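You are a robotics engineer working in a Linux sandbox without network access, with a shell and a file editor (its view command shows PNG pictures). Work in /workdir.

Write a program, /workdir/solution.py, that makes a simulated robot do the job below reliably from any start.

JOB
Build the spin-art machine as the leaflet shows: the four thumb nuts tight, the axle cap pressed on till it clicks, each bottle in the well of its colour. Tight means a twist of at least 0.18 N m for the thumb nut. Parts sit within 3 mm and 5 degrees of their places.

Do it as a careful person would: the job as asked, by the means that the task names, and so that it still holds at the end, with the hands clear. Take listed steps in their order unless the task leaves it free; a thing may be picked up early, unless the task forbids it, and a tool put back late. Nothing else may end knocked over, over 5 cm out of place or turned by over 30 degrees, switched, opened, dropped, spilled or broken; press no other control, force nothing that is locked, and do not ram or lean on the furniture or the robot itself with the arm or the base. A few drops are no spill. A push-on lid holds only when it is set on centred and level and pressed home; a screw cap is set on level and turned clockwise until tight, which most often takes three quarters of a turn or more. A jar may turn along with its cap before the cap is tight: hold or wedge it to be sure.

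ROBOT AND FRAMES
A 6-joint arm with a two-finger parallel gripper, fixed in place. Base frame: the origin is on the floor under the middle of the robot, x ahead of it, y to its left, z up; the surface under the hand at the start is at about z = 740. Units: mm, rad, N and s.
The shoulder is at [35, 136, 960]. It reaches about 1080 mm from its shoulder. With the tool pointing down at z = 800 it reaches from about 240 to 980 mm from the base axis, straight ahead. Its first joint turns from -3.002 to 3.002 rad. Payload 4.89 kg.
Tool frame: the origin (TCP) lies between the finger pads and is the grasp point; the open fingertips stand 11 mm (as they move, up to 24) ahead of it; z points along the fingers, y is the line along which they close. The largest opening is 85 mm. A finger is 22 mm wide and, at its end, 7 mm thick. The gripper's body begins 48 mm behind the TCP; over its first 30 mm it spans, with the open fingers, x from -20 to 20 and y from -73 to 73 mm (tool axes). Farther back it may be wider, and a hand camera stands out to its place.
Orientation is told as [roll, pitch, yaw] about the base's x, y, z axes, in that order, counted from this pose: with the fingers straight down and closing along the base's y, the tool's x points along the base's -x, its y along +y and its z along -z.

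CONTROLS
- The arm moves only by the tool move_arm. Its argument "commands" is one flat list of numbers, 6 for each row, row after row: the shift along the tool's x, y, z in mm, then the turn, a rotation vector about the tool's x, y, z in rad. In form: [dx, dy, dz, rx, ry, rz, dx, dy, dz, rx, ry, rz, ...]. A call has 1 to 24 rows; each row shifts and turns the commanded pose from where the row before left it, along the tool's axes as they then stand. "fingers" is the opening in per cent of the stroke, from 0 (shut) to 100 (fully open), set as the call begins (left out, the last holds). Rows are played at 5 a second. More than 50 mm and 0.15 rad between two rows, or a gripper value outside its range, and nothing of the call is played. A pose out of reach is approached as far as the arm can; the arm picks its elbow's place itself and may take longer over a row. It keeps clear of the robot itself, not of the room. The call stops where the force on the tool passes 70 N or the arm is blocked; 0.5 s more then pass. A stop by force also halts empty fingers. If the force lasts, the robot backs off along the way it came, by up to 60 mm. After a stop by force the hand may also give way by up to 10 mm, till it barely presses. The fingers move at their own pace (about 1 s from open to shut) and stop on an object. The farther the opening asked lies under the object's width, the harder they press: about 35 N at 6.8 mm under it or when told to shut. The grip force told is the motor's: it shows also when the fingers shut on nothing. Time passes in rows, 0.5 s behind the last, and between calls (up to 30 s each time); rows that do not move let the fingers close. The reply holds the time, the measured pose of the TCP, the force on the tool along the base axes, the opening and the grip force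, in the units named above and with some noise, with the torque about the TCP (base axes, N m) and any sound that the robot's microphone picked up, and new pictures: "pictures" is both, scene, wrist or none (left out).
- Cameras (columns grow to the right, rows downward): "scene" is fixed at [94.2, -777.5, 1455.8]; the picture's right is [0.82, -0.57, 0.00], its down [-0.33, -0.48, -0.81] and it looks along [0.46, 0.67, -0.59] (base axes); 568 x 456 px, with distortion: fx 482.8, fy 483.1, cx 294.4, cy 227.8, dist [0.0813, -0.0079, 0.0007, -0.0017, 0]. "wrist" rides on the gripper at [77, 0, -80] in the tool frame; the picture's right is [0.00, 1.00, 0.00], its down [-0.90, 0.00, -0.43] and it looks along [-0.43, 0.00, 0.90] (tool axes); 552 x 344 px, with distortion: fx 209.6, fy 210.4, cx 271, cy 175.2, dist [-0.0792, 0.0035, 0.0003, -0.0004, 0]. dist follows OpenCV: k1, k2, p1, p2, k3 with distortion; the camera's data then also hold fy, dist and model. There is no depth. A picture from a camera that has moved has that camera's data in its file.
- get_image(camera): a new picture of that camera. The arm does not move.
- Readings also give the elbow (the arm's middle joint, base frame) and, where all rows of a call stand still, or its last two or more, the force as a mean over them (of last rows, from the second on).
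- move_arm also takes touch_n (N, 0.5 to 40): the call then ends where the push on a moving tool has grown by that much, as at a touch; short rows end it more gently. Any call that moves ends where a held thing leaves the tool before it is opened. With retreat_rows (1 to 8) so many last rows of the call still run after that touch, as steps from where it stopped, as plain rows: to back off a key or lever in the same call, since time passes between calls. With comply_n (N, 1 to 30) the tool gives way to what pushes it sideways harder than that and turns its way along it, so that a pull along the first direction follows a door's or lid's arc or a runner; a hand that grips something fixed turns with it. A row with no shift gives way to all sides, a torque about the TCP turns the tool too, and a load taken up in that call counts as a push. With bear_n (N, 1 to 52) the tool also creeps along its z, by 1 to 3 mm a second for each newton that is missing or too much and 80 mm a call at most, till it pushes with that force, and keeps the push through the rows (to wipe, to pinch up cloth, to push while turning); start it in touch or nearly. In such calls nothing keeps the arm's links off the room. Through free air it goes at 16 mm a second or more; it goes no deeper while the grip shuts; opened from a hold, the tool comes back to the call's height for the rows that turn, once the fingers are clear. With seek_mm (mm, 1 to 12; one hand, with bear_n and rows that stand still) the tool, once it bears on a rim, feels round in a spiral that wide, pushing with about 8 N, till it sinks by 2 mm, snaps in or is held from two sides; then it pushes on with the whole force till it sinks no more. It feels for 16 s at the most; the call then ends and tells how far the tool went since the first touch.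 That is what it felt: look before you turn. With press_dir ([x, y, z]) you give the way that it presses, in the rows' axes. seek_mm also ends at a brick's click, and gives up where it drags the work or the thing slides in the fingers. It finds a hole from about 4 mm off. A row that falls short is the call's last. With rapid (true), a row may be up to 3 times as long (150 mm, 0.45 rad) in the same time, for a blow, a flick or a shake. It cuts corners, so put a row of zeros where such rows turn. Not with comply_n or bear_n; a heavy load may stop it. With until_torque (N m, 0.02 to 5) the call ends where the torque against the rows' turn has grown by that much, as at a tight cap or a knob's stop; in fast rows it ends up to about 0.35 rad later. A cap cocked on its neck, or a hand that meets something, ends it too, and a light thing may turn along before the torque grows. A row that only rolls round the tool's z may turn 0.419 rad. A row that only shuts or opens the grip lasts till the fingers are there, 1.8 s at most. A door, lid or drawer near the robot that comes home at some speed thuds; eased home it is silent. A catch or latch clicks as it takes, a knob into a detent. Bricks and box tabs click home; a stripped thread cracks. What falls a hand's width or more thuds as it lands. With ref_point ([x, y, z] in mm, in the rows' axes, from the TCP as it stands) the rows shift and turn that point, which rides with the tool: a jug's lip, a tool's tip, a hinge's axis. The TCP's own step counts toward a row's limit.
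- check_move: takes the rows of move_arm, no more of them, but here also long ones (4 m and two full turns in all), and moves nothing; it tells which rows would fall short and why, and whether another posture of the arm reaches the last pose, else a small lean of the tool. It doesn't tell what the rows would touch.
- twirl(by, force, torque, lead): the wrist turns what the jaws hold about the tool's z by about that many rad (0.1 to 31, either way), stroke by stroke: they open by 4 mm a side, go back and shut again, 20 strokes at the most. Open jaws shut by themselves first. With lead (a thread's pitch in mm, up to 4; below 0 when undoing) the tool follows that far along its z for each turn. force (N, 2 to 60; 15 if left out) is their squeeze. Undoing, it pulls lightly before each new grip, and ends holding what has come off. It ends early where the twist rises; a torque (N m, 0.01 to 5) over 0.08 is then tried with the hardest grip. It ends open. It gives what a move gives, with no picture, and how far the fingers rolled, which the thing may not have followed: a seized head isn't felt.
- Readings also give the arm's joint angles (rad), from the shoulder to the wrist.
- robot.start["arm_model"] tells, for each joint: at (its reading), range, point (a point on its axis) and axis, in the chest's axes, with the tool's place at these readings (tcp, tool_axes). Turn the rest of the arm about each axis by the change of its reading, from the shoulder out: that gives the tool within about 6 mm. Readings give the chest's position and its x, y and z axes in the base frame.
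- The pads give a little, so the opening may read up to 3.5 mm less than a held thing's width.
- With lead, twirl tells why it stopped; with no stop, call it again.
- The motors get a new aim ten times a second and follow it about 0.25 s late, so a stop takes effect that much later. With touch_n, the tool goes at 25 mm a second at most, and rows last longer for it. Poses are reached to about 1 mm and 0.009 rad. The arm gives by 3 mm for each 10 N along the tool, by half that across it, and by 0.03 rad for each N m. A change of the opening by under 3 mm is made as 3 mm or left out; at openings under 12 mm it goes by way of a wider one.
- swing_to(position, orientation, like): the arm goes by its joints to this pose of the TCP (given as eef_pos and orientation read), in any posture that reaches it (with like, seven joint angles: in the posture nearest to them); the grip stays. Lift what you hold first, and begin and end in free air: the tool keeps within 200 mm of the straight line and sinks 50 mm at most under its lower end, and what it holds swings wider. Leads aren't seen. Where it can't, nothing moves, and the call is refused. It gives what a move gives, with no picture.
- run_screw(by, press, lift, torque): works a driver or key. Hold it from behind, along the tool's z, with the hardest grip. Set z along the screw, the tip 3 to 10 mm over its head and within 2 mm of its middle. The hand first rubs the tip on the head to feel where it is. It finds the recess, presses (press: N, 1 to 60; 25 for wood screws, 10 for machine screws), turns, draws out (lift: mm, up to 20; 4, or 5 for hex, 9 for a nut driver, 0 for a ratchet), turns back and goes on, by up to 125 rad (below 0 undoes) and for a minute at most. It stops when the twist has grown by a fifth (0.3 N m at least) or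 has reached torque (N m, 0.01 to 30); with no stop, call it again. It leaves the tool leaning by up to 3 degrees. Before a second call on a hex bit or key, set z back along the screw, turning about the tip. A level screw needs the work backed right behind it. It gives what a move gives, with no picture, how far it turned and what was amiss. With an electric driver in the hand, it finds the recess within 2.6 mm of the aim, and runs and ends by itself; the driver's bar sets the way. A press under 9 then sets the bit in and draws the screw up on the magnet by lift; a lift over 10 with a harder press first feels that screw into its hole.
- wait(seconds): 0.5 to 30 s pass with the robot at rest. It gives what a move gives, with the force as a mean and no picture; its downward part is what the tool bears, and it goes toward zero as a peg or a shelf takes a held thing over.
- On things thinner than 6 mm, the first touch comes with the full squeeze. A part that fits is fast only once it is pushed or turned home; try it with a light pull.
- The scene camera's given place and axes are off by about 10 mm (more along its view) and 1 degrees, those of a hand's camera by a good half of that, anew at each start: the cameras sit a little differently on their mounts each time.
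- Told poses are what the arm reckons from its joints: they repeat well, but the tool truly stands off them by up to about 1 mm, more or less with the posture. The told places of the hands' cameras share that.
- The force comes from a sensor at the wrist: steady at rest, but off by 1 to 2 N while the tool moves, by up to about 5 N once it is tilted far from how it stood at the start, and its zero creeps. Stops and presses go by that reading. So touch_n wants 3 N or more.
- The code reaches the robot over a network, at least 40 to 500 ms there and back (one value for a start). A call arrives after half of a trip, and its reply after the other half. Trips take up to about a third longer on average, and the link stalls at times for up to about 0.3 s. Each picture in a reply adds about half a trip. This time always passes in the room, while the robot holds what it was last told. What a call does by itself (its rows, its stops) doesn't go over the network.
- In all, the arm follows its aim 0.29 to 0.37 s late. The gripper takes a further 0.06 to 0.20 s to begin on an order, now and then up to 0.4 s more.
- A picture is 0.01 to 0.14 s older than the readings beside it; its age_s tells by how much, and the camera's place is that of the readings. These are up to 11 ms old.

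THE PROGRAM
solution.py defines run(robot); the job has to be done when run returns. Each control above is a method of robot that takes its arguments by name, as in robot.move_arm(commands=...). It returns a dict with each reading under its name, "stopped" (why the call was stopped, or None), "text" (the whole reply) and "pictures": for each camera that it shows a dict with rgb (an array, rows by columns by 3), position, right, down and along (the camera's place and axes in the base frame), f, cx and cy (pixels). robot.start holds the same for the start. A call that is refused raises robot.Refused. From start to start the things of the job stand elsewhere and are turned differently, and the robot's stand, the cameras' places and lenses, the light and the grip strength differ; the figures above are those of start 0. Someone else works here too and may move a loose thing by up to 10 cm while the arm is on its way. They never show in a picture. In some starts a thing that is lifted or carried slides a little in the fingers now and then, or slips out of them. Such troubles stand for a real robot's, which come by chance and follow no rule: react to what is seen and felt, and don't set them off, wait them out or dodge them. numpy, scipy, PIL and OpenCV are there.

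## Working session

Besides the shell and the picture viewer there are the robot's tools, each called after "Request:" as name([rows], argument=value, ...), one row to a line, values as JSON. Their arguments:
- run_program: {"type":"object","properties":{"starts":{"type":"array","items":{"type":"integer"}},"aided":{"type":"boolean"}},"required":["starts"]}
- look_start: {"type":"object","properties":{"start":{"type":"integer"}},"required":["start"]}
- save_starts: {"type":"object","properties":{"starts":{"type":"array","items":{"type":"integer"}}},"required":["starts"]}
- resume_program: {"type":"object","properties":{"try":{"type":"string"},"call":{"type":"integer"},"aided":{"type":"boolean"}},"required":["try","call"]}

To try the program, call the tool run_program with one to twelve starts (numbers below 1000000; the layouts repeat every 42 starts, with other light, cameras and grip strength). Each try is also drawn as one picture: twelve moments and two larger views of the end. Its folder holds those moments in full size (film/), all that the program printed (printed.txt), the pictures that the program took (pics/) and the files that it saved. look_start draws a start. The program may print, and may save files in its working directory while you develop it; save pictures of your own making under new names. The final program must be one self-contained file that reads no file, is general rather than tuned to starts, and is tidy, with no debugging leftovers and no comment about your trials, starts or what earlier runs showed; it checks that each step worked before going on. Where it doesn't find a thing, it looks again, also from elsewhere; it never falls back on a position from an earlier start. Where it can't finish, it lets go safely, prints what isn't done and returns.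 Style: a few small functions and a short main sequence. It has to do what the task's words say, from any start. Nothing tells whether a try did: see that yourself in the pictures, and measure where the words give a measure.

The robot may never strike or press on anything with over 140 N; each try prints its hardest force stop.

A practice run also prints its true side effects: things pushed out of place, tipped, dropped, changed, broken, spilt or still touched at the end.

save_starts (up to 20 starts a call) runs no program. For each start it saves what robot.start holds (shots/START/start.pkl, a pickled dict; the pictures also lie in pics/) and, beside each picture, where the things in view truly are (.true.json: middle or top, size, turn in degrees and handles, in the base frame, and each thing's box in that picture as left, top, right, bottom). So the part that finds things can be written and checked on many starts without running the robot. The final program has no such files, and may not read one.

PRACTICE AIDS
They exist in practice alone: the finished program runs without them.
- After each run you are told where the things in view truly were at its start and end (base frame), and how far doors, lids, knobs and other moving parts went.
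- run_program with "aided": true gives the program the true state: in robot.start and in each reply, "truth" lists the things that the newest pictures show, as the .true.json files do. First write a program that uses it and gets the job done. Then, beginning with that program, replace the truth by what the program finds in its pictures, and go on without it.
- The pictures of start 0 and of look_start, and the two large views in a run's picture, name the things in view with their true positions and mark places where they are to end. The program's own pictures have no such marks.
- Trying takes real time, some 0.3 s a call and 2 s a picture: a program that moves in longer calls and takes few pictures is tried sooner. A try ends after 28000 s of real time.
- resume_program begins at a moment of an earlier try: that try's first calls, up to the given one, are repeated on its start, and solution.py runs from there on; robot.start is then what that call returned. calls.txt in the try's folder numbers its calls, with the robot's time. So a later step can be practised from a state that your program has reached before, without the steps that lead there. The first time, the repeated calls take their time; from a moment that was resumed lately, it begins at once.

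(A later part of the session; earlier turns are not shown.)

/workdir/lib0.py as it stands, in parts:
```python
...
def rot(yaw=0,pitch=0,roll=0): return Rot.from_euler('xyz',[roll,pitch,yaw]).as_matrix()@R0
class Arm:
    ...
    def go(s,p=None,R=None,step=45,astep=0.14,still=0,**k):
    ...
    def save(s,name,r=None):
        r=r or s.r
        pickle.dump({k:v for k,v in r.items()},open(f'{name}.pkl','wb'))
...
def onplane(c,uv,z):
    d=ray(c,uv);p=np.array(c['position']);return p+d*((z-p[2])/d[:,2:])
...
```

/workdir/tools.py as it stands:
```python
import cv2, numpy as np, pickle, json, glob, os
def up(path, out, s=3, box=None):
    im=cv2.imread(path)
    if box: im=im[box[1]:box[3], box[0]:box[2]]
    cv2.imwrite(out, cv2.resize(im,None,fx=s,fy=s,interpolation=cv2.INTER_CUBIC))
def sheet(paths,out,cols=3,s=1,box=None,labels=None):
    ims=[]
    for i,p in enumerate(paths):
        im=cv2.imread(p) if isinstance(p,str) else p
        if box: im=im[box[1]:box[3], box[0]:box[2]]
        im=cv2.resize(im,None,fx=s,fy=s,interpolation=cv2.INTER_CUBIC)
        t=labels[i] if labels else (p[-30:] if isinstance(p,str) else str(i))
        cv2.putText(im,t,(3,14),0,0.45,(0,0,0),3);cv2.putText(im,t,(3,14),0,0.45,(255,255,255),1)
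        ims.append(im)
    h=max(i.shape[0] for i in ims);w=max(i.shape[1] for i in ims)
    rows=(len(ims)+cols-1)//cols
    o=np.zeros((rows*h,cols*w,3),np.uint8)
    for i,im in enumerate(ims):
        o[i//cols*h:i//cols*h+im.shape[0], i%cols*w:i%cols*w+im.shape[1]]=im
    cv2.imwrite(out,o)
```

View /workdir/v/b.png

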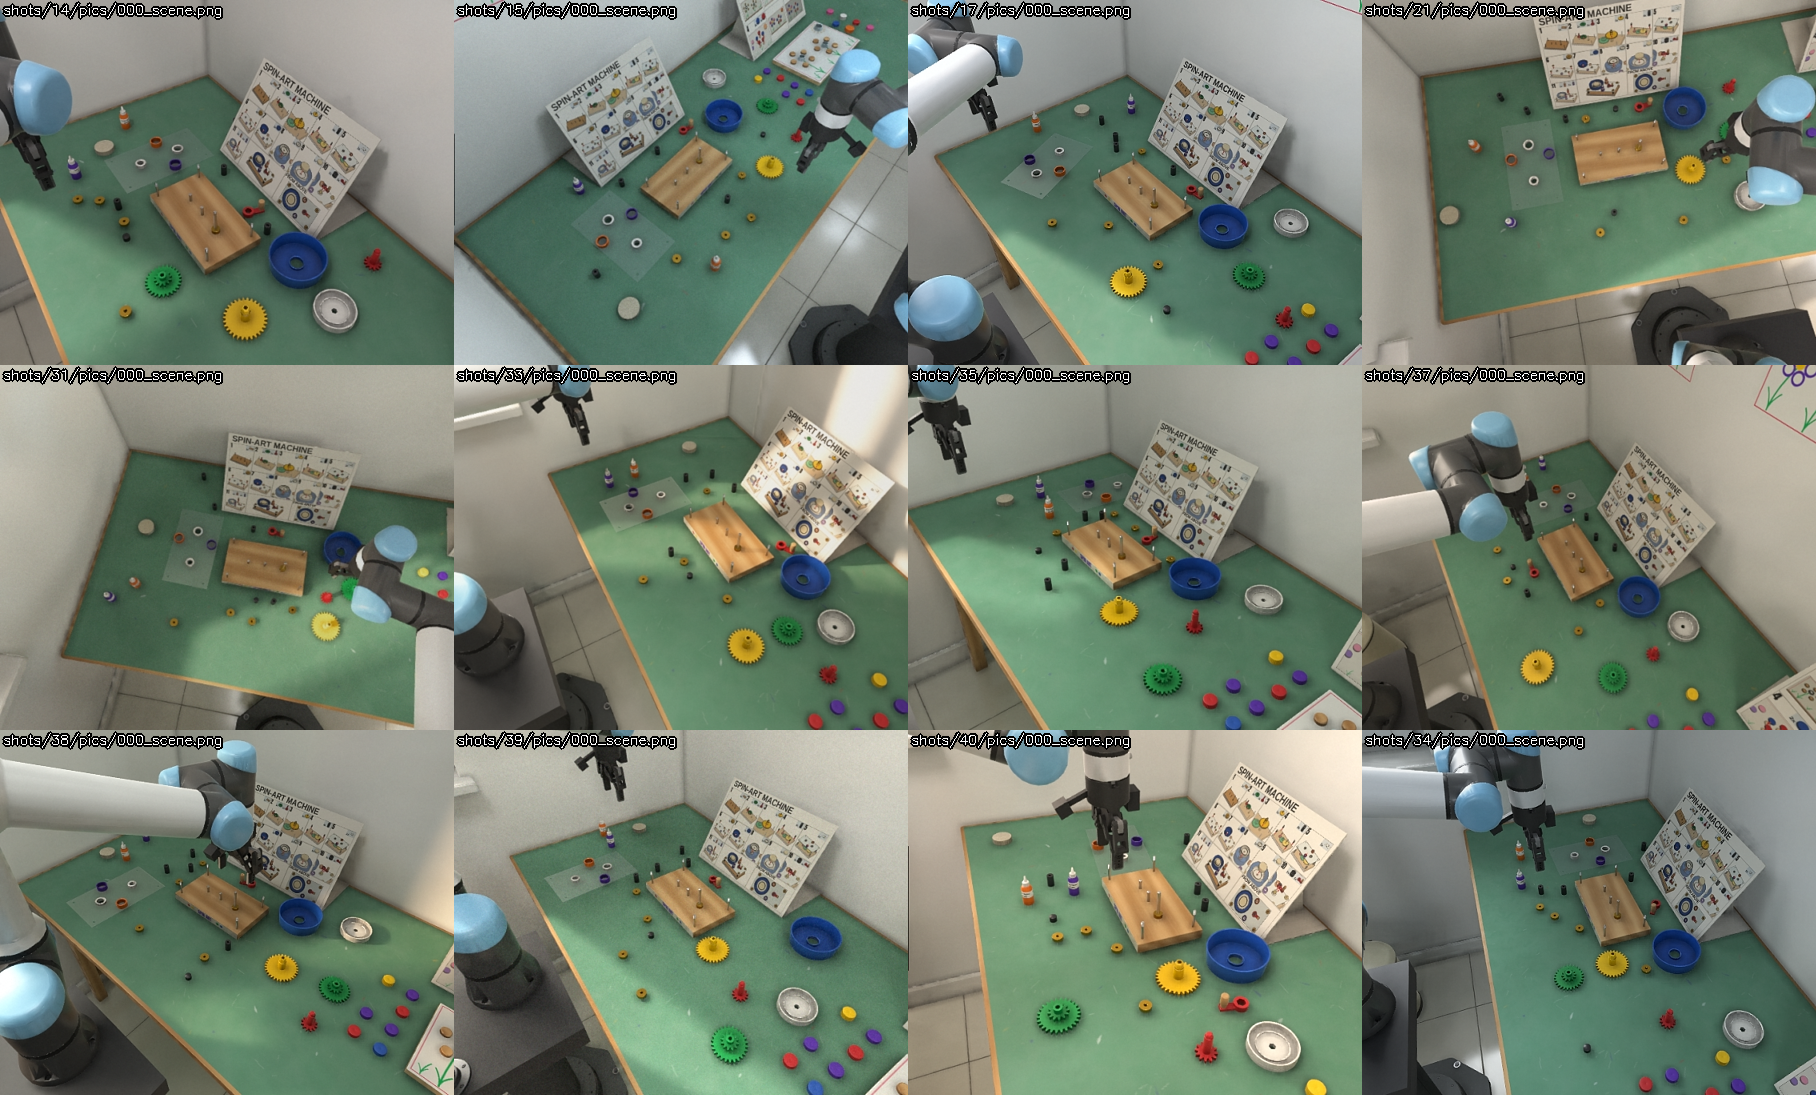

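```bash
cd /workdir; head -28 runs/007_start0/printed.txt; python3 -c "
from tools import *
def g(n,c):
    d=pickle.load(open(f'runs/007_start0/{n}.pkl','rb'))
    im=d['pictures'][c]['rgb'][:,:,::-1].copy()
    return im if c=='wrist' else cv2.resize(im[60:260,150:470],None,fx=1.72,fy=1.72,interpolation=cv2.INTER_CUBIC)
sheet([g(f'f{n}',c) for c in ['wrist','scene'] for n in [100,30,0]],'v/a.png',3)
"
```

```text
[0, 0, 0, 0, 0, 0] 1 {} -> [ 499.3 -100.1  899.5] [0.003, 0.0, 0.001] 3.8 [0.4, 0.8, 0.1] 85.0
[0, 0, 0, 0, 0, 0] 1 {} -> [ 499.3 -100.1  899.5] [0.003, 0.0, 0.001] 4.8 [0.3, 0.5, 0.2] 85.0
[0, 0, 0, 0, 0, 0] 1 {} -> [ 499.3 -100.1  899.6] [0.003, 0.0, 0.001] 5.8 [0.2, 0.8, -0.1] 85.0
[0.3, 0, 0, 0, 0, 0] 1 {} -> [ 499.3 -100.1  899.6] [0.003, 0.0, 0.001] 6.8 [0.3, 0.6, 0.4] 85.0
[0.3, 0, 0, 0, 0, 0] 1 {} -> [ 499.3 -100.1  899.5] [0.003, 0.0, 0.001] 7.8 [0.1, 0.7, 0.3] 85.0
[0.3, 0, 0, 0, 0, 0] 1 {} -> [ 499.3 -100.1  899.6] [0.003, 0.0, 0.001] 8.8 [0.4, 0.8, 0.1] 85.0
[0.3, 0, 0, 0, 0, 0] 1 {} -> [ 499.3 -100.1  899.6] [0.003, 0.0, 0.001] 9.8 [0.3, 0.7, 0.1] 85.0
[-0.3, 0, 0, 0, 0, 0] 1 {} -> [ 499.3 -100.1  899.5] [0.003, 0.0, 0.001] 10.7 [0.2, 0.8, 0.0] 85.0
[-0.3, 0, 0, 0, 0, 0] 1 {} -> [ 499.3 -100.1  899.6] [0.003, 0.0, 0.001] 11.7 [0.3, 0.7, 0.0] 85.0
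[-0.3, 0, 0, 0, 0, 0] 1 {} -> [ 499.3 -100.1  899.5] [0.003, 0.0, 0.001] 12.7 [0.3, 0.7, 0.1] 85.0
[-0.3, 0, 0, 0, 0, 0] 1 {} -> [ 499.3 -100.1  899.5] [0.003, 0.0, 0.001] 13.7 [0.6, 0.6, 0.1] 85.0
[1, 0, 0, 0, 0, 0] 1 {} -> [ 499.3 -100.1  899.5] [0.003, 0.0, 0.001] 14.7 [0.2, 0.7, 0.1] 85.0
[1, 0, 0, 0, 0, 0] 1 {} -> [ 498.  -100.3  899.7] [0.003, 0.0, 0.003] 15.7 [-0.1, 0.7, 0.2] 85.0
[-1, 0, 0, 0, 0, 0] 1 {} -> [ 499.2 -100.1  899.9] [0.003, 0.0, 0.001] 16.8 [-0.1, 0.5, -0.2] 85.0
[-1, 0, 0, 0, 0, 0] 1 {} -> [ 499.2 -100.1  899.9] [0.003, 0.0, 0.001] 17.7 [-0.2, 0.3, -0.1] 85.0
[5, 0, 0, 0, 0, 0] 1 {} -> [ 494.9 -100.1  899.9] [0.003, 0.0, 0.003] 18.7 [0.0, 0.6, -0.3] 85.0
[-5, 0, 0, 0, 0, 0] 1 {} -> [ 499.7 -100.1  899.9] [0.003, 0.002, 0.001] 19.7 [-0.1, 0.4, -0.1] 85.0
[30, 0, 0, 0, 0, 0] 1 {} -> [ 470.1 -100.2  900.1] [0.003, -0.002, 0.003] 20.7 [0.1, 0.0, 0.9] 85.0
[-30, 0, 0, 0, 0, 0] 1 {} -> [ 499.9 -100.3  900.4] [0.003, 0.004, 0.002] 21.7 [-0.1, -0.1, -0.2] 85.0
[30, 0, 0, 0, 0, 0] 1 {} -> [470.  -99.5 899.7] [0.003, -0.002, 0.003] 22.7 [0.3, 0.2, 0.1] 85.0
[-30, 0, 0, 0, 0, 0] 1 {} -> [499.6 -99.6 899.9] [0.004, 0.004, 0.002] 23.7 [-0.4, 0.1, 0.5] 85.0
[0, 0, 0, 0, 0, 0] 1 {} -> [499.5 -99.6 899.9] [0.003, 0.0, 0.002] 24.7 [-0.6, 0.2, 0.2] 85.0
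[0, 0, 0, 0, 0, 0] 3 {} -> [499.5 -99.6 899.9] [0.003, 0.0, 0.002] 26.1 [-0.5, 0.0, 0.2] 85.0
[0, 0, 0, 0.003, 0, 0] 1 {} -> [499.5 -99.6 899.9] [0.003, 0.0, 0.002] 27.1 [-0.5, 0.2, 0.1] 85.0
[0, 0, 0, 0.003, 0, 0] 1 {} -> [499.5 -99.5 899.9] [-0.009, -0.002, 0.002] 28.1 [-0.4, 0.3, 0.1] 85.0
[0, 0, 0, -0.003, 0, 0] 1 {} -> [499.5 -99.5 899.9] [-0.009, -0.002, 0.002] 29.1 [-0.6, 0.2, 0.2] 85.0
[0, 0, 0, -0.003, 0, 0] 1 {} -> [499.5 -99.5 899.9] [0.005, 0.0, 0.004] 30.1 [-0.8, 0.1, 0.9] 85.0
[0, 0, 0, 0.1, 0, 0] 1 {} -> [ 500.  -100.3  900.5] [-0.101, 0.0, 0.002] 31.3 [-0.2, 0.6, 0.3] 85.0
```

View /workdir/v/a.png

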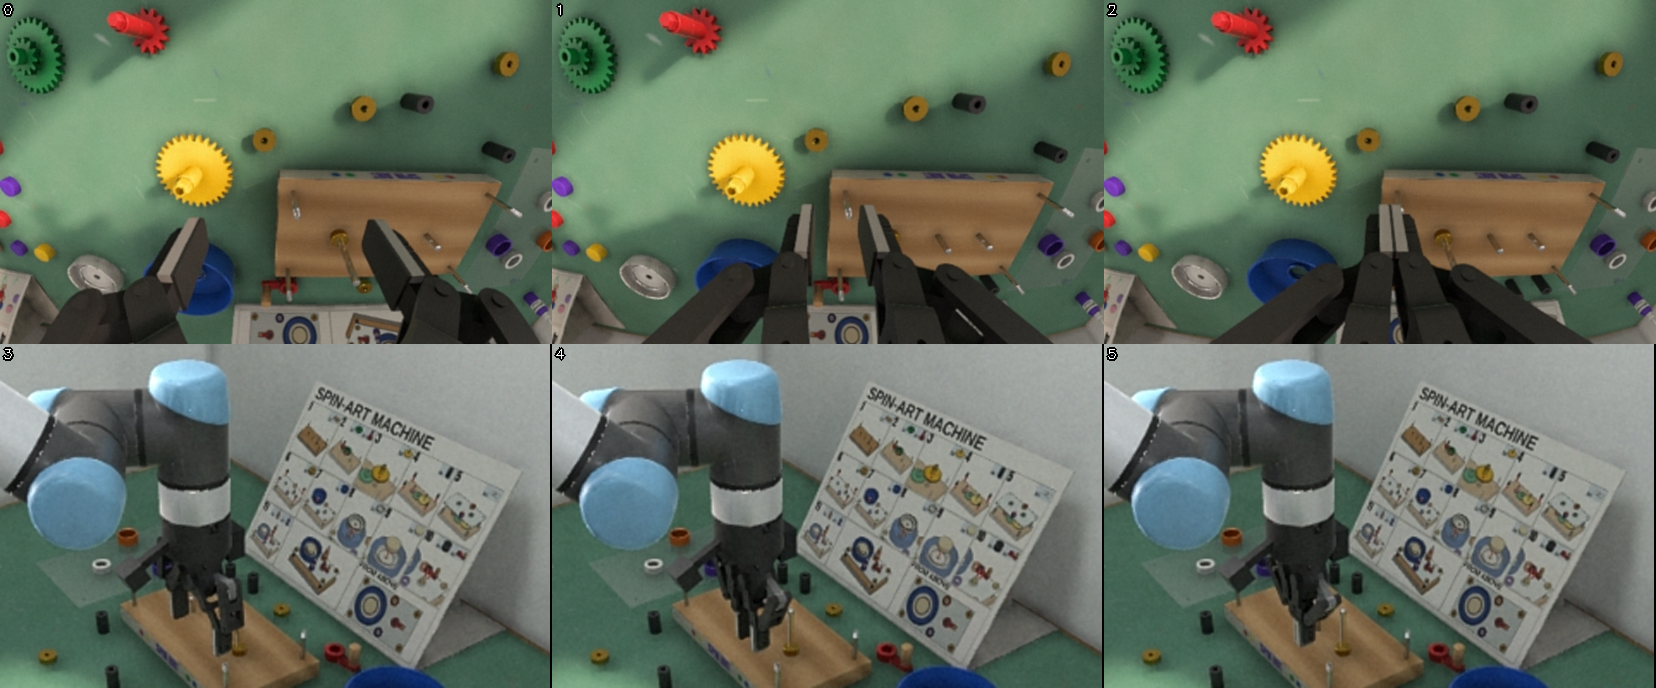

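```bash
cd /workdir; cat > exp/e4.py <<'EOF'
def find_base(c):
    im=cv2.GaussianBlur(c['rgb'].astype(np.float32),(0,0),1)+8
    u=np.log(im[...,0]/im[...,1]);v=np.log(im[...,2]/im[...,1])
    g=(u<-0.15)&(v<-0.02)&(im[...,1]>50)
    u=u-np.median(u[g]);v=v-np.median(v[g])
    m=((u>0.45)&(u<0.95)&(v<0.02)&(v>-0.5)).astype(np.uint8)
    m=cv2.morphologyEx(m,cv2.MORPH_OPEN,np.ones((7,7)))
    n,l,st,ce=cv2.connectedComponentsWithStats(m)
    k=1+np.argmax(st[1:,4]);vv,uu=np.nonzero(l==k)
    P=onplane(c,np.c_[uu,vv],762)[:,:2].astype(np.float32)
    return cv2.minAreaRect(P)
def run(robot):
    a=Arm(robot)
    a.go([560,130,1100],rot(0),still=1,pictures='wrist');a.save('home')
    rc=find_base(a.r['pictures']['wrist']);print(rc)
    bx,by=rc[0]
    k=0
    for dx,dy in [(-200,0),(-200,300),(50,330),(50,0),(50,-330),(-200,-300)]:
        p=np.array([bx+dx,by+dy,1020]);r=np.hypot(p[0]-60,p[1])
        if r>850: p[:2]=np.array([60,0])+(p[:2]-[60,0])*850/r
        a.go(p,rot(0),still=1,pictures='wrist');a.save(f's{k}');k+=1
    for k,(dx,dy,z,yaw) in enumerate([(0,0,1000,0),(0,0,890,0),(0,0,890,1.3),(0,0,890,2.4),(0,0,890,-1.3)]):
        a.go([bx+dx,by+dy,z],rot(yaw),still=2,pictures='wrist');a.save(f'c{k}')
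EOF
cat lib0.py exp/e4.py > solution.py
```

```text
(no output)
```

Request:
run_program(starts=[0,1,2,3,4,5,6,7,8,9,10,11])

```text
start 0: the program ran to its end; ended at 29 s after 12 calls; force stops 0; side effects: none; picture: runs/008_start0/film.png
truly, at the start (base frame, mm): spindle gear middle [382.0, -232.0, 769.0], turned -68.0 degrees; double gear middle [394.0, -378.0, 755.0], turned -108.0 degrees; crank gear middle [534.0, -203.0, 765.0], turned -80.0 degrees; spacer middle [492.0, 166.0, 756.0], turned -46.0 degrees; spacer middle [725.0, 175.0, 756.0], turned -25.0 degrees; spacer middle [444.0, 40.0, 756.0], turned -56.0 degrees; spacer middle [738.0, 129.0, 756.0], turned 51.0 degrees; gear cover middle [628.0, 320.0, 750.0], turned 0.0 degrees; splash guard middle [708.0, -229.0, 760.0], turned -91.0 degrees; turntable middle [740.0, -416.0, 750.0], turned -172.0 degrees; round canvas middle [391.0, 486.0, 748.0], turned 91.0 degrees; crank middle [737.0, -92.0, 760.0], turned -84.0 degrees; dropper bottle middle [821.0, 474.0, 780.0], turned -117.0 degrees; dropper bottle middle [353.0, 352.0, 780.0], turned 142.0 degrees; thumb nut middle [395.0, 143.0, 746.0], turned -64.0 degrees; thumb nut middle [453.0, -13.0, 746.0], turned -129.0 degrees
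truly, at the end (base frame, mm): spindle gear middle [382.0, -232.0, 769.0], turned -68.0 degrees; double gear middle [394.0, -378.0, 755.0], turned -108.0 degrees; crank gear middle [534.0, -203.0, 765.0], turned -80.0 degrees; spacer middle [492.0, 166.0, 756.0], turned -46.0 degrees; spacer middle [725.0, 175.0, 756.0], turned -25.0 degrees; spacer middle [444.0, 40.0, 756.0], turned -56.0 degrees; spacer middle [738.0, 129.0, 756.0], turned 51.0 degrees; gear cover middle [628.0, 320.0, 750.0], turned 0.0 degrees; splash guard middle [708.0, -229.0, 760.0], turned -91.0 degrees; turntable middle [740.0, -416.0, 750.0], turned -172.0 degrees; round canvas middle [391.0, 486.0, 748.0], turned 91.0 degrees; crank middle [737.0, -92.0, 760.0], turned -84.0 degrees; dropper bottle middle [353.0, 352.0, 780.0], turned 142.0 degrees; thumb nut middle [395.0, 143.0, 746.0], turned -64.0 degrees; thumb nut middle [453.0, -13.0, 746.0], turned -129.0 degrees; thumb nut middle [490.0, -117.0, 746.0], turned 74.0 degrees
((607.0398559570312, 49.04899597167969), (282.3210144042969, 159.48890686035156), 89.18828582763672)

start 1: the program ran to its end; ended at 32 s after 12 calls; force stops 0; side effects: none; picture: runs/008_start1/film.png
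truly, at the start (base frame, mm): spindle gear middle [451.0, -164.0, 769.0], turned 165.0 degrees; double gear middle [541.0, -98.0, 755.0], turned 102.0 degrees; crank gear middle [337.0, 152.0, 765.0], turned -127.0 degrees; spacer middle [865.0, 472.0, 756.0], turned -22.0 degrees; spacer middle [837.0, 395.0, 756.0], turned 91.0 degrees; spacer middle [718.0, 222.0, 756.0], turned -9.0 degrees; spacer middle [714.0, 124.0, 756.0], turned -9.0 degrees; gear cover middle [628.0, 420.0, 750.0], turned 0.0 degrees; splash guard middle [721.0, -90.0, 760.0], turned -91.0 degrees; turntable middle [699.0, -298.0, 750.0], turned -114.0 degrees; round canvas middle [461.0, 672.0, 748.0], turned 141.0 degrees; crank middle [743.0, 33.0, 760.0], turned -87.0 degrees; dropper bottle middle [624.0, 649.0, 780.0], turned -141.0 degrees; dropper bottle middle [530.0, 566.0, 780.0], turned 128.0 degrees; thumb nut middle [763.0, 184.0, 746.0], turned 71.0 degrees; thumb nut middle [320.0, 413.0, 746.0], turned -110.0 degrees
truly, at the end (base frame, mm): spindle gear middle [451.0, -164.0, 769.0], turned 165.0 degrees; double gear middle [541.0, -98.0, 755.0], turned 102.0 degrees; crank gear middle [337.0, 152.0, 765.0], turned -127.0 degrees; spacer middle [718.0, 222.0, 756.0], turned -9.0 degrees; spacer middle [714.0, 124.0, 756.0], turned -9.0 degrees; gear cover middle [628.0, 420.0, 750.0], turned 0.0 degrees; splash guard middle [721.0, -90.0, 760.0], turned -91.0 degrees; turntable middle [699.0, -298.0, 750.0], turned -114.0 degrees; round canvas middle [461.0, 672.0, 748.0], turned 141.0 degrees; crank middle [743.0, 33.0, 760.0], turned -87.0 degrees; dropper bottle middle [624.0, 649.0, 780.0], turned -141.0 degrees; dropper bottle middle [530.0, 566.0, 780.0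], turned 128.0 degrees; thumb nut middle [763.0, 184.0, 746.0], turned 71.0 degrees; thumb nut middle [320.0, 413.0, 746.0], turned -110.0 degrees; thumb nut middle [756.0, 122.0, 746.0], turned 10.0 degrees; thumb nut middle [354.0, -95.0, 746.0], turned -56.0 degrees
((606.075439453125, 141.83184814453125), (280.3728942871094, 159.28660583496094), 89.99562072753906)

start 2: the program ran to its end; ended at 33 s after 12 calls; force stops 0; side effects: none; picture: runs/008_start2/film.png
truly, at the start (base frame, mm): spindle gear middle [600.0, -287.0, 769.0], turned 53.0 degrees; double gear middle [469.0, -44.0, 755.0], turned -73.0 degrees; crank gear middle [708.0, -66.0, 765.0], turned 88.0 degrees; spacer middle [638.0, 217.0, 756.0], turned 137.0 degrees; spacer middle [771.0, 361.0, 756.0], turned -22.0 degrees; spacer middle [887.0, 150.0, 756.0], turned -58.0 degrees; spacer middle [987.0, -87.0, 756.0], turned 87.0 degrees; gear cover middle [778.0, 470.0, 750.0], turned 0.0 degrees; splash guard middle [860.0, -48.0, 760.0], turned -83.0 degrees; turntable middle [938.0, -227.0, 750.0], turned 174.0 degrees; round canvas middle [656.0, 696.0, 748.0], turned 7.0 degrees; crank middle [889.0, 84.0, 760.0], turned 133.0 degrees; dropper bottle middle [772.0, 615.0, 780.0], turned 42.0 degrees; dropper bottle middle [696.0, 587.0, 780.0], turned -4.0 degrees; thumb nut middle [556.0, 507.0, 746.0], turned 46.0 degrees; thumb nut middle [545.0, 208.0, 746.0], turned 68.0 degrees
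truly, at the end (base frame, mm): spindle gear middle [600.0, -287.0, 769.0], turned 53.0 degrees; double gear middle [469.0, -44.0, 755.0], turned -73.0 degrees; crank gear middle [708.0, -66.0, 765.0], turned 88.0 degrees; spacer middle [638.0, 217.0, 756.0], turned 137.0 degrees; spacer middle [771.0, 361.0, 756.0], turned -22.0 degrees; spacer middle [887.0, 150.0, 756.0], turned -58.0 degrees; gear cover middle [778.0, 470.0, 750.0], turned 0.0 degrees; splash guard middle [860.0, -48.0, 760.0], turned -83.0 degrees; turntable middle [938.0, -227.0, 750.0], turned 174.0 degrees; round canvas middle [656.0, 696.0, 748.0], turned 7.0 degrees; crank middle [889.0, 84.0, 760.0], turned 133.0 degrees; dropper bottle middle [772.0, 615.0, 780.0], turned 42.0 degrees; dropper bottle middle [696.0, 587.0, 780.0], turned -4.0 degrees; thumb nut middle [556.0, 507.0, 746.0], turned 46.0 degrees; thumb nut middle [545.0, 208.0, 746.0], turned 68.0 degrees; thumb nut middle [553.0, 50.0, 746.0], turned -160.0 degrees
((755.4986572265625, 197.483154296875), (157.2368927001953, 278.9493103027344), 1.0324968099594116)

start 3: the program ran to its end; ended at 29 s after 12 calls; force stops 0; side effects: none; picture: runs/008_start3/film.png
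truly, at the start (base frame, mm): spindle gear middle [693.0, -233.0, 769.0], turned -119.0 degrees; double gear middle [673.0, -95.0, 755.0], turned -84.0 degrees; crank gear middle [565.0, 79.0, 765.0], turned -93.0 degrees; spacer middle [994.0, 451.0, 756.0], turned 106.0 degrees; spacer middle [649.0, 258.0, 756.0], turned -2.0 degrees; spacer middle [750.0, -64.0, 756.0], turned -36.0 degrees; spacer middle [906.0, 229.0, 756.0], turned 71.0 degrees; gear cover middle [770.0, 472.0, 750.0], turned 1.0 degrees; splash guard middle [873.0, -45.0, 760.0], turned -90.0 degrees; turntable middle [830.0, -210.0, 750.0], turned -173.0 degrees; round canvas middle [790.0, 648.0, 748.0], turned 50.0 degrees; crank middle [891.0, 118.0, 760.0], turned 76.0 degrees; dropper bottle middle [469.0, 405.0, 780.0], turned -76.0 degrees; dropper bottle middle [907.0, 658.0, 780.0], turned -59.0 degrees; thumb nut middle [631.0, 336.0, 746.0], turned 145.0 degrees; thumb nut middle [610.0, 272.0, 746.0], turned -8.0 degrees
truly, at the end (base frame, mm): spindle gear middle [693.0, -233.0, 769.0], turned -119.0 degrees; double gear middle [673.0, -95.0, 755.0], turned -84.0 degrees; crank gear middle [565.0, 79.0, 765.0], turned -93.0 degrees; spacer middle [994.0, 451.0, 756.0], turned 106.0 degrees; spacer middle [649.0, 258.0, 756.0], turned -2.0 degrees; spacer middle [750.0, -64.0, 756.0], turned -36.0 degrees; spacer middle [906.0, 229.0, 756.0], turned 71.0 degrees; gear cover middle [770.0, 472.0, 750.0], turned 1.0 degrees; splash guard middle [873.0, -45.0, 760.0], turned -90.0 degrees; turntable middle [830.0, -210.0, 750.0], turned -173.0 degrees; round canvas middle [790.0, 648.0, 748.0], turned 50.0 degrees; crank middle [891.0, 118.0, 760.0], turned 76.0 degrees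; dropper bottle middle [469.0, 405.0, 780.0], turned -76.0 degrees; dropper bottle middle [907.0, 658.0, 780.0], turned -59.0 degrees; thumb nut middle [631.0, 336.0, 746.0], turned 145.0 degrees; thumb nut middle [610.0, 272.0, 746.0], turned -8.0 degrees
((760.3628540039062, 197.03790283203125), (288.8920593261719, 165.9776611328125), 89.76009368896484)

start 4: the program ran to its end; ended at 29 s after 12 calls; force stops 0; side effects: none; picture: runs/008_start4/film.png
truly, at the start (base frame, mm): spindle gear middle [669.0, -183.0, 769.0], turned -119.0 degrees; double gear middle [668.0, -322.0, 755.0], turned 171.0 degrees; crank gear middle [552.0, -169.0, 765.0], turned -132.0 degrees; spacer middle [598.0, 232.0, 756.0], turned -47.0 degrees; spacer middle [778.0, 256.0, 756.0], turned 71.0 degrees; spacer middle [842.0, 255.0, 756.0], turned -157.0 degrees; spacer middle [955.0, -211.0, 756.0], turned 66.0 degrees; gear cover middle [727.0, 385.0, 750.0], turned 7.0 degrees; splash guard middle [814.0, -162.0, 760.0], turned -96.0 degrees; turntable middle [858.0, -329.0, 750.0], turned 105.0 degrees; round canvas middle [666.0, 548.0, 748.0], turned 175.0 degrees; crank middle [846.0, 33.0, 760.0], turned 87.0 degrees; dropper bottle middle [504.0, 330.0, 780.0], turned 168.0 degrees; dropper bottle middle [577.0, 554.0, 780.0], turned 122.0 degrees; thumb nut middle [434.0, 215.0, 746.0], turned 72.0 degrees; thumb nut middle [508.0, 144.0, 746.0], turned 19.0 degrees
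truly, at the end (base frame, mm): spindle gear middle [669.0, -183.0, 769.0], turned -119.0 degrees; double gear middle [668.0, -322.0, 755.0], turned 171.0 degrees; crank gear middle [552.0, -169.0, 765.0], turned -132.0 degrees; spacer middle [598.0, 232.0, 756.0], turned -47.0 degrees; spacer middle [778.0, 256.0, 756.0], turned 71.0 degrees; spacer middle [842.0, 255.0, 756.0], turned -157.0 degrees; spacer middle [955.0, -211.0, 756.0], turned 66.0 degrees; gear cover middle [727.0, 385.0, 750.0], turned 7.0 degrees; splash guard middle [814.0, -162.0, 760.0], turned -96.0 degrees; turntable middle [858.0, -329.0, 750.0], turned 105.0 degrees; round canvas middle [666.0, 548.0, 748.0], turned 175.0 degrees; crank middle [846.0, 33.0, 760.0], turned 87.0 degrees; dropper bottle middle [504.0, 330.0, 780.0], turned 168.0 degrees; dropper bottle middle [577.0, 554.0, 780.0], turned 122.0 degrees; thumb nut middle [434.0, 215.0, 746.0], turned 72.0 degrees; thumb nut middle [508.0, 144.0, 746.0], turned 19.0 degrees
((708.343017578125, 89.79536437988281), (160.375244140625, 282.6341247558594), 0.09242881089448929)

start 5: the program ran to its end; ended at 27 s after 12 calls; force stops 0; side effects: none; picture: runs/008_start5/film.png
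truly, at the start (base frame, mm): spindle gear middle [603.0, -300.0, 769.0], turned 60.0 degrees; double gear middle [804.0, -328.0, 755.0], turned -14.0 degrees; crank gear middle [513.0, -140.0, 765.0], turned 179.0 degrees; spacer middle [835.0, 276.0, 756.0], turned 165.0 degrees; spacer middle [738.0, 264.0, 756.0], turned 21.0 degrees; spacer middle [940.0, -226.0, 756.0], turned 122.0 degrees; spacer middle [836.0, 163.0, 756.0], turned -110.0 degrees; gear cover middle [747.0, 394.0, 750.0], turned 2.0 degrees; splash guard middle [711.0, -160.0, 760.0], turned -113.0 degrees; turntable middle [979.0, -310.0, 750.0], turned -11.0 degrees; round canvas middle [692.0, 556.0, 748.0], turned 85.0 degrees; crank middle [852.0, 12.0, 760.0], turned -109.0 degrees; dropper bottle middle [946.0, 504.0, 780.0], turned -103.0 degrees; dropper bottle middle [527.0, 415.0, 780.0], turned -15.0 degrees; thumb nut middle [495.0, 96.0, 746.0], turned 163.0 degrees; thumb nut middle [544.0, 251.0, 746.0], turned -34.0 degrees
truly, at the end (base frame, mm): spindle gear middle [603.0, -300.0, 769.0], turned 60.0 degrees; double gear middle [804.0, -328.0, 755.0], turned -14.0 degrees; crank gear middle [513.0, -140.0, 765.0], turned 179.0 degrees; spacer middle [835.0, 276.0, 756.0], turned 165.0 degrees; spacer middle [738.0, 264.0, 756.0], turned 21.0 degrees; spacer middle [940.0, -226.0, 756.0], turned 122.0 degrees; spacer middle [836.0, 163.0, 756.0], turned -110.0 degrees; gear cover middle [747.0, 394.0, 750.0], turned 2.0 degrees; splash guard middle [711.0, -160.0, 760.0], turned -113.0 degrees; turntable middle [979.0, -310.0, 750.0], turned -11.0 degrees; round canvas middle [692.0, 556.0, 748.0], turned 85.0 degrees; crank middle [852.0, 12.0, 760.0], turned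 -109.0 degrees; dropper bottle middle [527.0, 415.0, 780.0], turned -15.0 degrees; thumb nut middle [495.0, 96.0, 746.0], turned 163.0 degrees; thumb nut middle [544.0, 251.0, 746.0], turned -34.0 degrees; thumb nut middle [565.0, 184.0, 746.0], turned -30.0 degrees
((706.966796875, 86.28569030761719), (160.0182647705078, 283.120361328125), 0.18511193990707397)

start 6: the program ran to its end; ended at 33 s after 12 calls; force stops 0; side effects: none; picture: runs/008_start6/film.png
truly, at the start (base frame, mm): spindle gear middle [635.0, -197.0, 769.0], turned 66.0 degrees; double gear middle [607.0, -70.0, 755.0], turned 93.0 degrees; crank gear middle [473.0, -13.0, 765.0], turned -175.0 degrees; spacer middle [862.0, 439.0, 756.0], turned 41.0 degrees; spacer middle [924.0, 491.0, 756.0], turned -163.0 degrees; spacer middle [775.0, 247.0, 756.0], turned -115.0 degrees; spacer middle [778.0, 289.0, 756.0], turned -111.0 degrees; gear cover middle [678.0, 470.0, 750.0], turned 0.0 degrees; splash guard middle [762.0, -46.0, 760.0], turned -89.0 degrees; turntable middle [792.0, -223.0, 750.0], turned 11.0 degrees; round canvas middle [444.0, 445.0, 748.0], turned -74.0 degrees; crank middle [799.0, 154.0, 760.0], turned 92.0 degrees; dropper bottle middle [477.0, 681.0, 780.0], turned 55.0 degrees; dropper bottle middle [539.0, 644.0, 780.0], turned -58.0 degrees; thumb nut middle [499.0, 337.0, 746.0], turned 75.0 degrees; thumb nut middle [446.0, 265.0, 746.0], turned 145.0 degrees
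truly, at the end (base frame, mm): spindle gear middle [635.0, -197.0, 769.0], turned 66.0 degrees; double gear middle [607.0, -70.0, 755.0], turned 93.0 degrees; crank gear middle [473.0, -13.0, 765.0], turned -175.0 degrees; spacer middle [775.0, 247.0, 756.0], turned -115.0 degrees; spacer middle [778.0, 289.0, 756.0], turned -111.0 degrees; gear cover middle [678.0, 470.0, 750.0], turned 0.0 degrees; splash guard middle [762.0, -46.0, 760.0], turned -89.0 degrees; turntable middle [792.0, -223.0, 750.0], turned 11.0 degrees; round canvas middle [444.0, 445.0, 748.0], turned -74.0 degrees; crank middle [799.0, 154.0, 760.0], turned 92.0 degrees; dropper bottle middle [477.0, 681.0, 780.0], turned 55.0 degrees; dropper bottle middle [539.0, 644.0, 780.0], turned -58.0 degrees; thumb nut middle [446.0, 265.0, 746.0], turned 145.0 degrees; thumb nut middle [813.0, 344.0, 746.0], turned -9.0 degrees; thumb nut middle [485.0, -209.0, 746.0], turned -22.0 degrees; axle cap middle [400.0, -98.0, 748.0], turned -58.0 degrees
((658.9976196289062, 186.6066436767578), (277.20404052734375, 157.0289764404297), 89.86102294921875)

start 7: the program ran to its end; ended at 29 s after 12 calls; force stops 0; side effects: none; picture: runs/008_start7/film.png
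truly, at the start (base frame, mm): spindle gear middle [580.0, -355.0, 769.0], turned -140.0 degrees; double gear middle [635.0, -264.0, 755.0], turned -82.0 degrees; crank gear middle [614.0, -136.0, 765.0], turned 168.0 degrees; spacer middle [850.0, 546.0, 756.0], turned 107.0 degrees; spacer middle [593.0, 259.0, 756.0], turned 88.0 degrees; spacer middle [571.0, 183.0, 756.0], turned -153.0 degrees; spacer middle [943.0, 306.0, 756.0], turned -113.0 degrees; gear cover middle [719.0, 411.0, 750.0], turned -10.0 degrees; splash guard middle [823.0, -145.0, 760.0], turned -90.0 degrees; turntable middle [811.0, -309.0, 750.0], turned -146.0 degrees; round canvas middle [657.0, 569.0, 748.0], turned 165.0 degrees; crank middle [842.0, -33.0, 760.0], turned 29.0 degrees; dropper bottle middle [461.0, 447.0, 780.0], turned 6.0 degrees; dropper bottle middle [400.0, 237.0, 780.0], turned -89.0 degrees; thumb nut middle [537.0, 67.0, 746.0], turned 100.0 degrees; thumb nut middle [705.0, 265.0, 746.0], turned 59.0 degrees
truly, at the end (base frame, mm): spindle gear middle [580.0, -355.0, 769.0], turned -140.0 degrees; double gear middle [635.0, -264.0, 755.0], turned -82.0 degrees; crank gear middle [614.0, -136.0, 765.0], turned 168.0 degrees; spacer middle [850.0, 546.0, 756.0], turned 107.0 degrees; spacer middle [593.0, 259.0, 756.0], turned 88.0 degrees; spacer middle [571.0, 183.0, 756.0], turned -153.0 degrees; spacer middle [943.0, 306.0, 756.0], turned -113.0 degrees; gear cover middle [719.0, 411.0, 750.0], turned -10.0 degrees; splash guard middle [823.0, -145.0, 760.0], turned -90.0 degrees; turntable middle [811.0, -309.0, 750.0], turned -146.0 degrees; round canvas middle [657.0, 569.0, 748.0], turned 165.0 degrees; crank middle [842.0, -33.0, 760.0],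 turned 29.0 degrees; dropper bottle middle [461.0, 447.0, 780.0], turned 6.0 degrees; dropper bottle middle [400.0, 237.0, 780.0], turned -89.0 degrees; thumb nut middle [537.0, 67.0, 746.0], turned 100.0 degrees; thumb nut middle [705.0, 265.0, 746.0], turned 59.0 degrees
((710.4702758789062, 83.23334503173828), (286.87237548828125, 162.8717041015625), 89.89915466308594)

start 8: the program ran to its end; ended at 29 s after 12 calls; force stops 0; side effects: none; picture: runs/008_start8/film.png
truly, at the start (base frame, mm): spindle gear middle [706.0, -418.0, 769.0], turned 83.0 degrees; double gear middle [655.0, -318.0, 755.0], turned -95.0 degrees; crank gear middle [909.0, -373.0, 765.0], turned 47.0 degrees; spacer middle [623.0, -28.0, 756.0], turned -7.0 degrees; spacer middle [988.0, 421.0, 756.0], turned -86.0 degrees; spacer middle [930.0, 293.0, 756.0], turned 2.0 degrees; spacer middle [574.0, -57.0, 756.0], turned 143.0 degrees; gear cover middle [724.0, 410.0, 750.0], turned 84.0 degrees; splash guard middle [873.0, -195.0, 760.0], turned -90.0 degrees; turntable middle [453.0, -208.0, 750.0], turned -120.0 degrees; round canvas middle [895.0, 548.0, 748.0], turned -59.0 degrees; crank middle [906.0, -54.0, 760.0], turned -94.0 degrees; dropper bottle middle [566.0, 266.0, 780.0], turned 51.0 degrees; dropper bottle middle [868.0, 342.0, 780.0], turned 16.0 degrees; thumb nut middle [771.0, -215.0, 746.0], turned 113.0 degrees; thumb nut middle [530.0, 125.0, 746.0], turned 19.0 degrees
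truly, at the end (base frame, mm): spindle gear middle [706.0, -418.0, 769.0], turned 83.0 degrees; double gear middle [655.0, -318.0, 755.0], turned -95.0 degrees; crank gear middle [909.0, -373.0, 765.0], turned 47.0 degrees; spacer middle [623.0, -28.0, 756.0], turned -7.0 degrees; spacer middle [988.0, 421.0, 756.0], turned -86.0 degrees; spacer middle [930.0, 293.0, 756.0], turned 2.0 degrees; spacer middle [574.0, -57.0, 756.0], turned 143.0 degrees; gear cover middle [724.0, 410.0, 750.0], turned 84.0 degrees; splash guard middle [873.0, -195.0, 760.0], turned -90.0 degrees; turntable middle [453.0, -208.0, 750.0], turned -120.0 degrees; round canvas middle [895.0, 548.0, 748.0], turned -59.0 degrees; crank middle [906.0, -54.0, 760.0], turned -94.0 degrees; dropper bottle middle [566.0, 266.0, 780.0], turned 51.0 degrees; dropper bottle middle [868.0, 342.0, 780.0], turned 16.0 degrees; thumb nut middle [771.0, -215.0, 746.0], turned 113.0 degrees; thumb nut middle [530.0, 125.0, 746.0], turned 19.0 degrees
((747.0155639648438, 37.103790283203125), (154.2760772705078, 275.583251953125), 1.2514383792877197)

start 9: the program ran to its end; ended at 28 s after 12 calls; force stops 0; side effects: none; picture: runs/008_start9/film.png
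truly, at the start (base frame, mm): spindle gear middle [705.0, -1.0, 769.0], turned -72.0 degrees; double gear middle [632.0, -92.0, 755.0], turned 167.0 degrees; crank gear middle [493.0, -67.0, 765.0], turned -159.0 degrees; spacer middle [670.0, 597.0, 756.0], turned 134.0 degrees; spacer middle [845.0, 57.0, 756.0], turned -63.0 degrees; spacer middle [828.0, 279.0, 756.0], turned -88.0 degrees; spacer middle [867.0, 197.0, 756.0], turned -94.0 degrees; gear cover middle [707.0, 435.0, 750.0], turned 2.0 degrees; splash guard middle [823.0, -45.0, 760.0], turned -90.0 degrees; turntable middle [707.0, -272.0, 750.0], turned 93.0 degrees; round canvas middle [895.0, 620.0, 748.0], turned 78.0 degrees; crank middle [822.0, 125.0, 760.0], turned -95.0 degrees; dropper bottle middle [561.0, 682.0, 780.0], turned 12.0 degrees; dropper bottle middle [408.0, 369.0, 780.0], turned -143.0 degrees; thumb nut middle [634.0, 650.0, 746.0], turned 33.0 degrees; thumb nut middle [452.0, 165.0, 746.0], turned -158.0 degrees
truly, at the end (base frame, mm): spindle gear middle [705.0, -1.0, 769.0], turned -72.0 degrees; double gear middle [632.0, -92.0, 755.0], turned 167.0 degrees; crank gear middle [493.0, -67.0, 765.0], turned -159.0 degrees; spacer middle [670.0, 597.0, 756.0], turned 134.0 degrees; spacer middle [845.0, 57.0, 756.0], turned -63.0 degrees; spacer middle [828.0, 279.0, 756.0], turned -88.0 degrees; spacer middle [867.0, 197.0, 756.0], turned -94.0 degrees; gear cover middle [707.0, 435.0, 750.0], turned 2.0 degrees; splash guard middle [823.0, -45.0, 760.0], turned -90.0 degrees; turntable middle [707.0, -272.0, 750.0], turned 93.0 degrees; round canvas middle [895.0, 620.0, 748.0], turned 78.0 degrees; crank middle [822.0, 125.0, 760.0], turned -95.0 degrees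; dropper bottle middle [561.0, 682.0, 780.0], turned 12.0 degrees; dropper bottle middle [408.0, 369.0, 780.0], turned -143.0 degrees; thumb nut middle [634.0, 650.0, 746.0], turned 33.0 degrees; thumb nut middle [452.0, 165.0, 746.0], turned -158.0 degrees
((705.7332763671875, 189.17689514160156), (165.24789428710938, 279.3948059082031), 0.15187589824199677)

start 10: the program ran to its end; ended at 30 s after 12 calls; force stops 0; side effects: none; picture: runs/008_start10/film.png
truly, at the start (base frame, mm): spindle gear middle [541.0, -205.0, 769.0], turned -128.0 degrees; double gear middle [362.0, -279.0, 755.0], turned 154.0 degrees; crank gear middle [419.0, 34.0, 765.0], turned -94.0 degrees; spacer middle [489.0, 307.0, 756.0], turned 144.0 degrees; spacer middle [555.0, 331.0, 756.0], turned 87.0 degrees; spacer middle [441.0, 236.0, 756.0], turned -31.0 degrees; spacer middle [737.0, -6.0, 756.0], turned 178.0 degrees; gear cover middle [633.0, 462.0, 750.0], turned -178.0 degrees; splash guard middle [687.0, -130.0, 760.0], turned -92.0 degrees; turntable middle [850.0, -273.0, 750.0], turned 57.0 degrees; round canvas middle [589.0, 628.0, 748.0], turned -151.0 degrees; crank middle [746.0, 86.0, 760.0], turned -69.0 degrees; dropper bottle middle [754.0, 595.0, 780.0], turned -19.0 degrees; dropper bottle middle [306.0, 257.0, 780.0], turned -5.0 degrees; thumb nut middle [681.0, 345.0, 746.0], turned -74.0 degrees; thumb nut middle [416.0, 343.0, 746.0], turned 161.0 degrees
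truly, at the end (base frame, mm): spindle gear middle [541.0, -205.0, 769.0], turned -128.0 degrees; double gear middle [362.0, -279.0, 755.0], turned 154.0 degrees; crank gear middle [419.0, 34.0, 765.0], turned -94.0 degrees; spacer middle [489.0, 307.0, 756.0], turned 144.0 degrees; spacer middle [555.0, 331.0, 756.0], turned 87.0 degrees; spacer middle [441.0, 236.0, 756.0], turned -31.0 degrees; spacer middle [737.0, -6.0, 756.0], turned 178.0 degrees; gear cover middle [633.0, 462.0, 750.0], turned -178.0 degrees; splash guard middle [687.0, -130.0, 760.0], turned -92.0 degrees; turntable middle [850.0, -273.0, 750.0], turned 57.0 degrees; round canvas middle [589.0, 628.0, 748.0], turned -151.0 degrees; crank middle [746.0, 86.0, 760.0], turned -69.0 degrees; dropper bottle middle [306.0, 257.0, 780.0], turned -5.0 degrees; thumb nut middle [681.0, 345.0, 746.0], turned -74.0 degrees; thumb nut middle [416.0, 343.0, 746.0], turned 161.0 degrees; thumb nut middle [733.0, 249.0, 746.0], turned -74.0 degrees
((614.6007690429688, 143.46737670898438), (280.38323974609375, 160.96424865722656), 89.90301513671875)

start 11: the program ran to its end; ended at 31 s after 12 calls; force stops 0; side effects: none; picture: runs/008_start11/film.png
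truly, at the start (base frame, mm): spindle gear middle [678.0, -388.0, 769.0], turned -171.0 degrees; double gear middle [629.0, -188.0, 755.0], turned -84.0 degrees; crank gear middle [495.0, -167.0, 765.0], turned -146.0 degrees; spacer middle [897.0, 521.0, 756.0], turned -83.0 degrees; spacer middle [805.0, 93.0, 756.0], turned 148.0 degrees; spacer middle [502.0, 286.0, 756.0], turned 45.0 degrees; spacer middle [923.0, 420.0, 756.0], turned 80.0 degrees; gear cover middle [678.0, 420.0, 750.0], turned 0.0 degrees; splash guard middle [773.0, -95.0, 760.0], turned -90.0 degrees; turntable middle [796.0, -272.0, 750.0], turned -156.0 degrees; round canvas middle [370.0, 381.0, 748.0], turned 162.0 degrees; crank middle [803.0, 34.0, 760.0], turned -84.0 degrees; dropper bottle middle [730.0, 568.0, 780.0], turned 55.0 degrees; dropper bottle middle [770.0, 631.0, 780.0], turned 155.0 degrees; thumb nut middle [796.0, 211.0, 746.0], turned -23.0 degrees; thumb nut middle [527.0, 178.0, 746.0], turned -148.0 degrees
truly, at the end (base frame, mm): spindle gear middle [678.0, -388.0, 769.0], turned -171.0 degrees; double gear middle [629.0, -188.0, 755.0], turned -84.0 degrees; crank gear middle [495.0, -167.0, 765.0], turned -146.0 degrees; spacer middle [805.0, 93.0, 756.0], turned 148.0 degrees; spacer middle [502.0, 286.0, 756.0], turned 45.0 degrees; spacer middle [923.0, 420.0, 756.0], turned 80.0 degrees; gear cover middle [678.0, 420.0, 750.0], turned 0.0 degrees; splash guard middle [773.0, -95.0, 760.0], turned -90.0 degrees; turntable middle [796.0, -272.0, 750.0], turned -156.0 degrees; round canvas middle [370.0, 381.0, 748.0], turned 162.0 degrees; crank middle [803.0, 34.0, 760.0], turned -84.0 degrees; dropper bottle middle [730.0, 568.0, 780.0],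 turned 55.0 degrees; thumb nut middle [796.0, 211.0, 746.0], turned -23.0 degrees; thumb nut middle [527.0, 178.0, 746.0], turned -148.0 degrees; thumb nut middle [370.0, 96.0, 746.0], turned 113.0 degrees; thumb nut middle [422.0, -269.0, 746.0], turned 178.0 degrees
((651.3634033203125, 137.64669799804688), (275.70257568359375, 156.44253540039062), 89.90694427490234)
```

```bash
cd /workdir; cat >> tools.py <<'EOF'
def load(run,n,c='wrist'):
    return pickle.load(open(f'runs/{run}/{n}.pkl','rb'))['pictures'][c]
def bgr(p): return p['rgb'][:,:,::-1].copy()
EOF
python3 -c "
from tools import *
N=['home']+[f's{i}' for i in range(6)]+[f'c{i}' for i in range(5)]
sheet([bgr(load('008_start3',n)) for n in N],'v/a.png',3,labels=N)
sheet([bgr(load(f'008_start{i}','c1')) for i in range(12)],'v/b.png',3)
"
```

```text
(no output)
```

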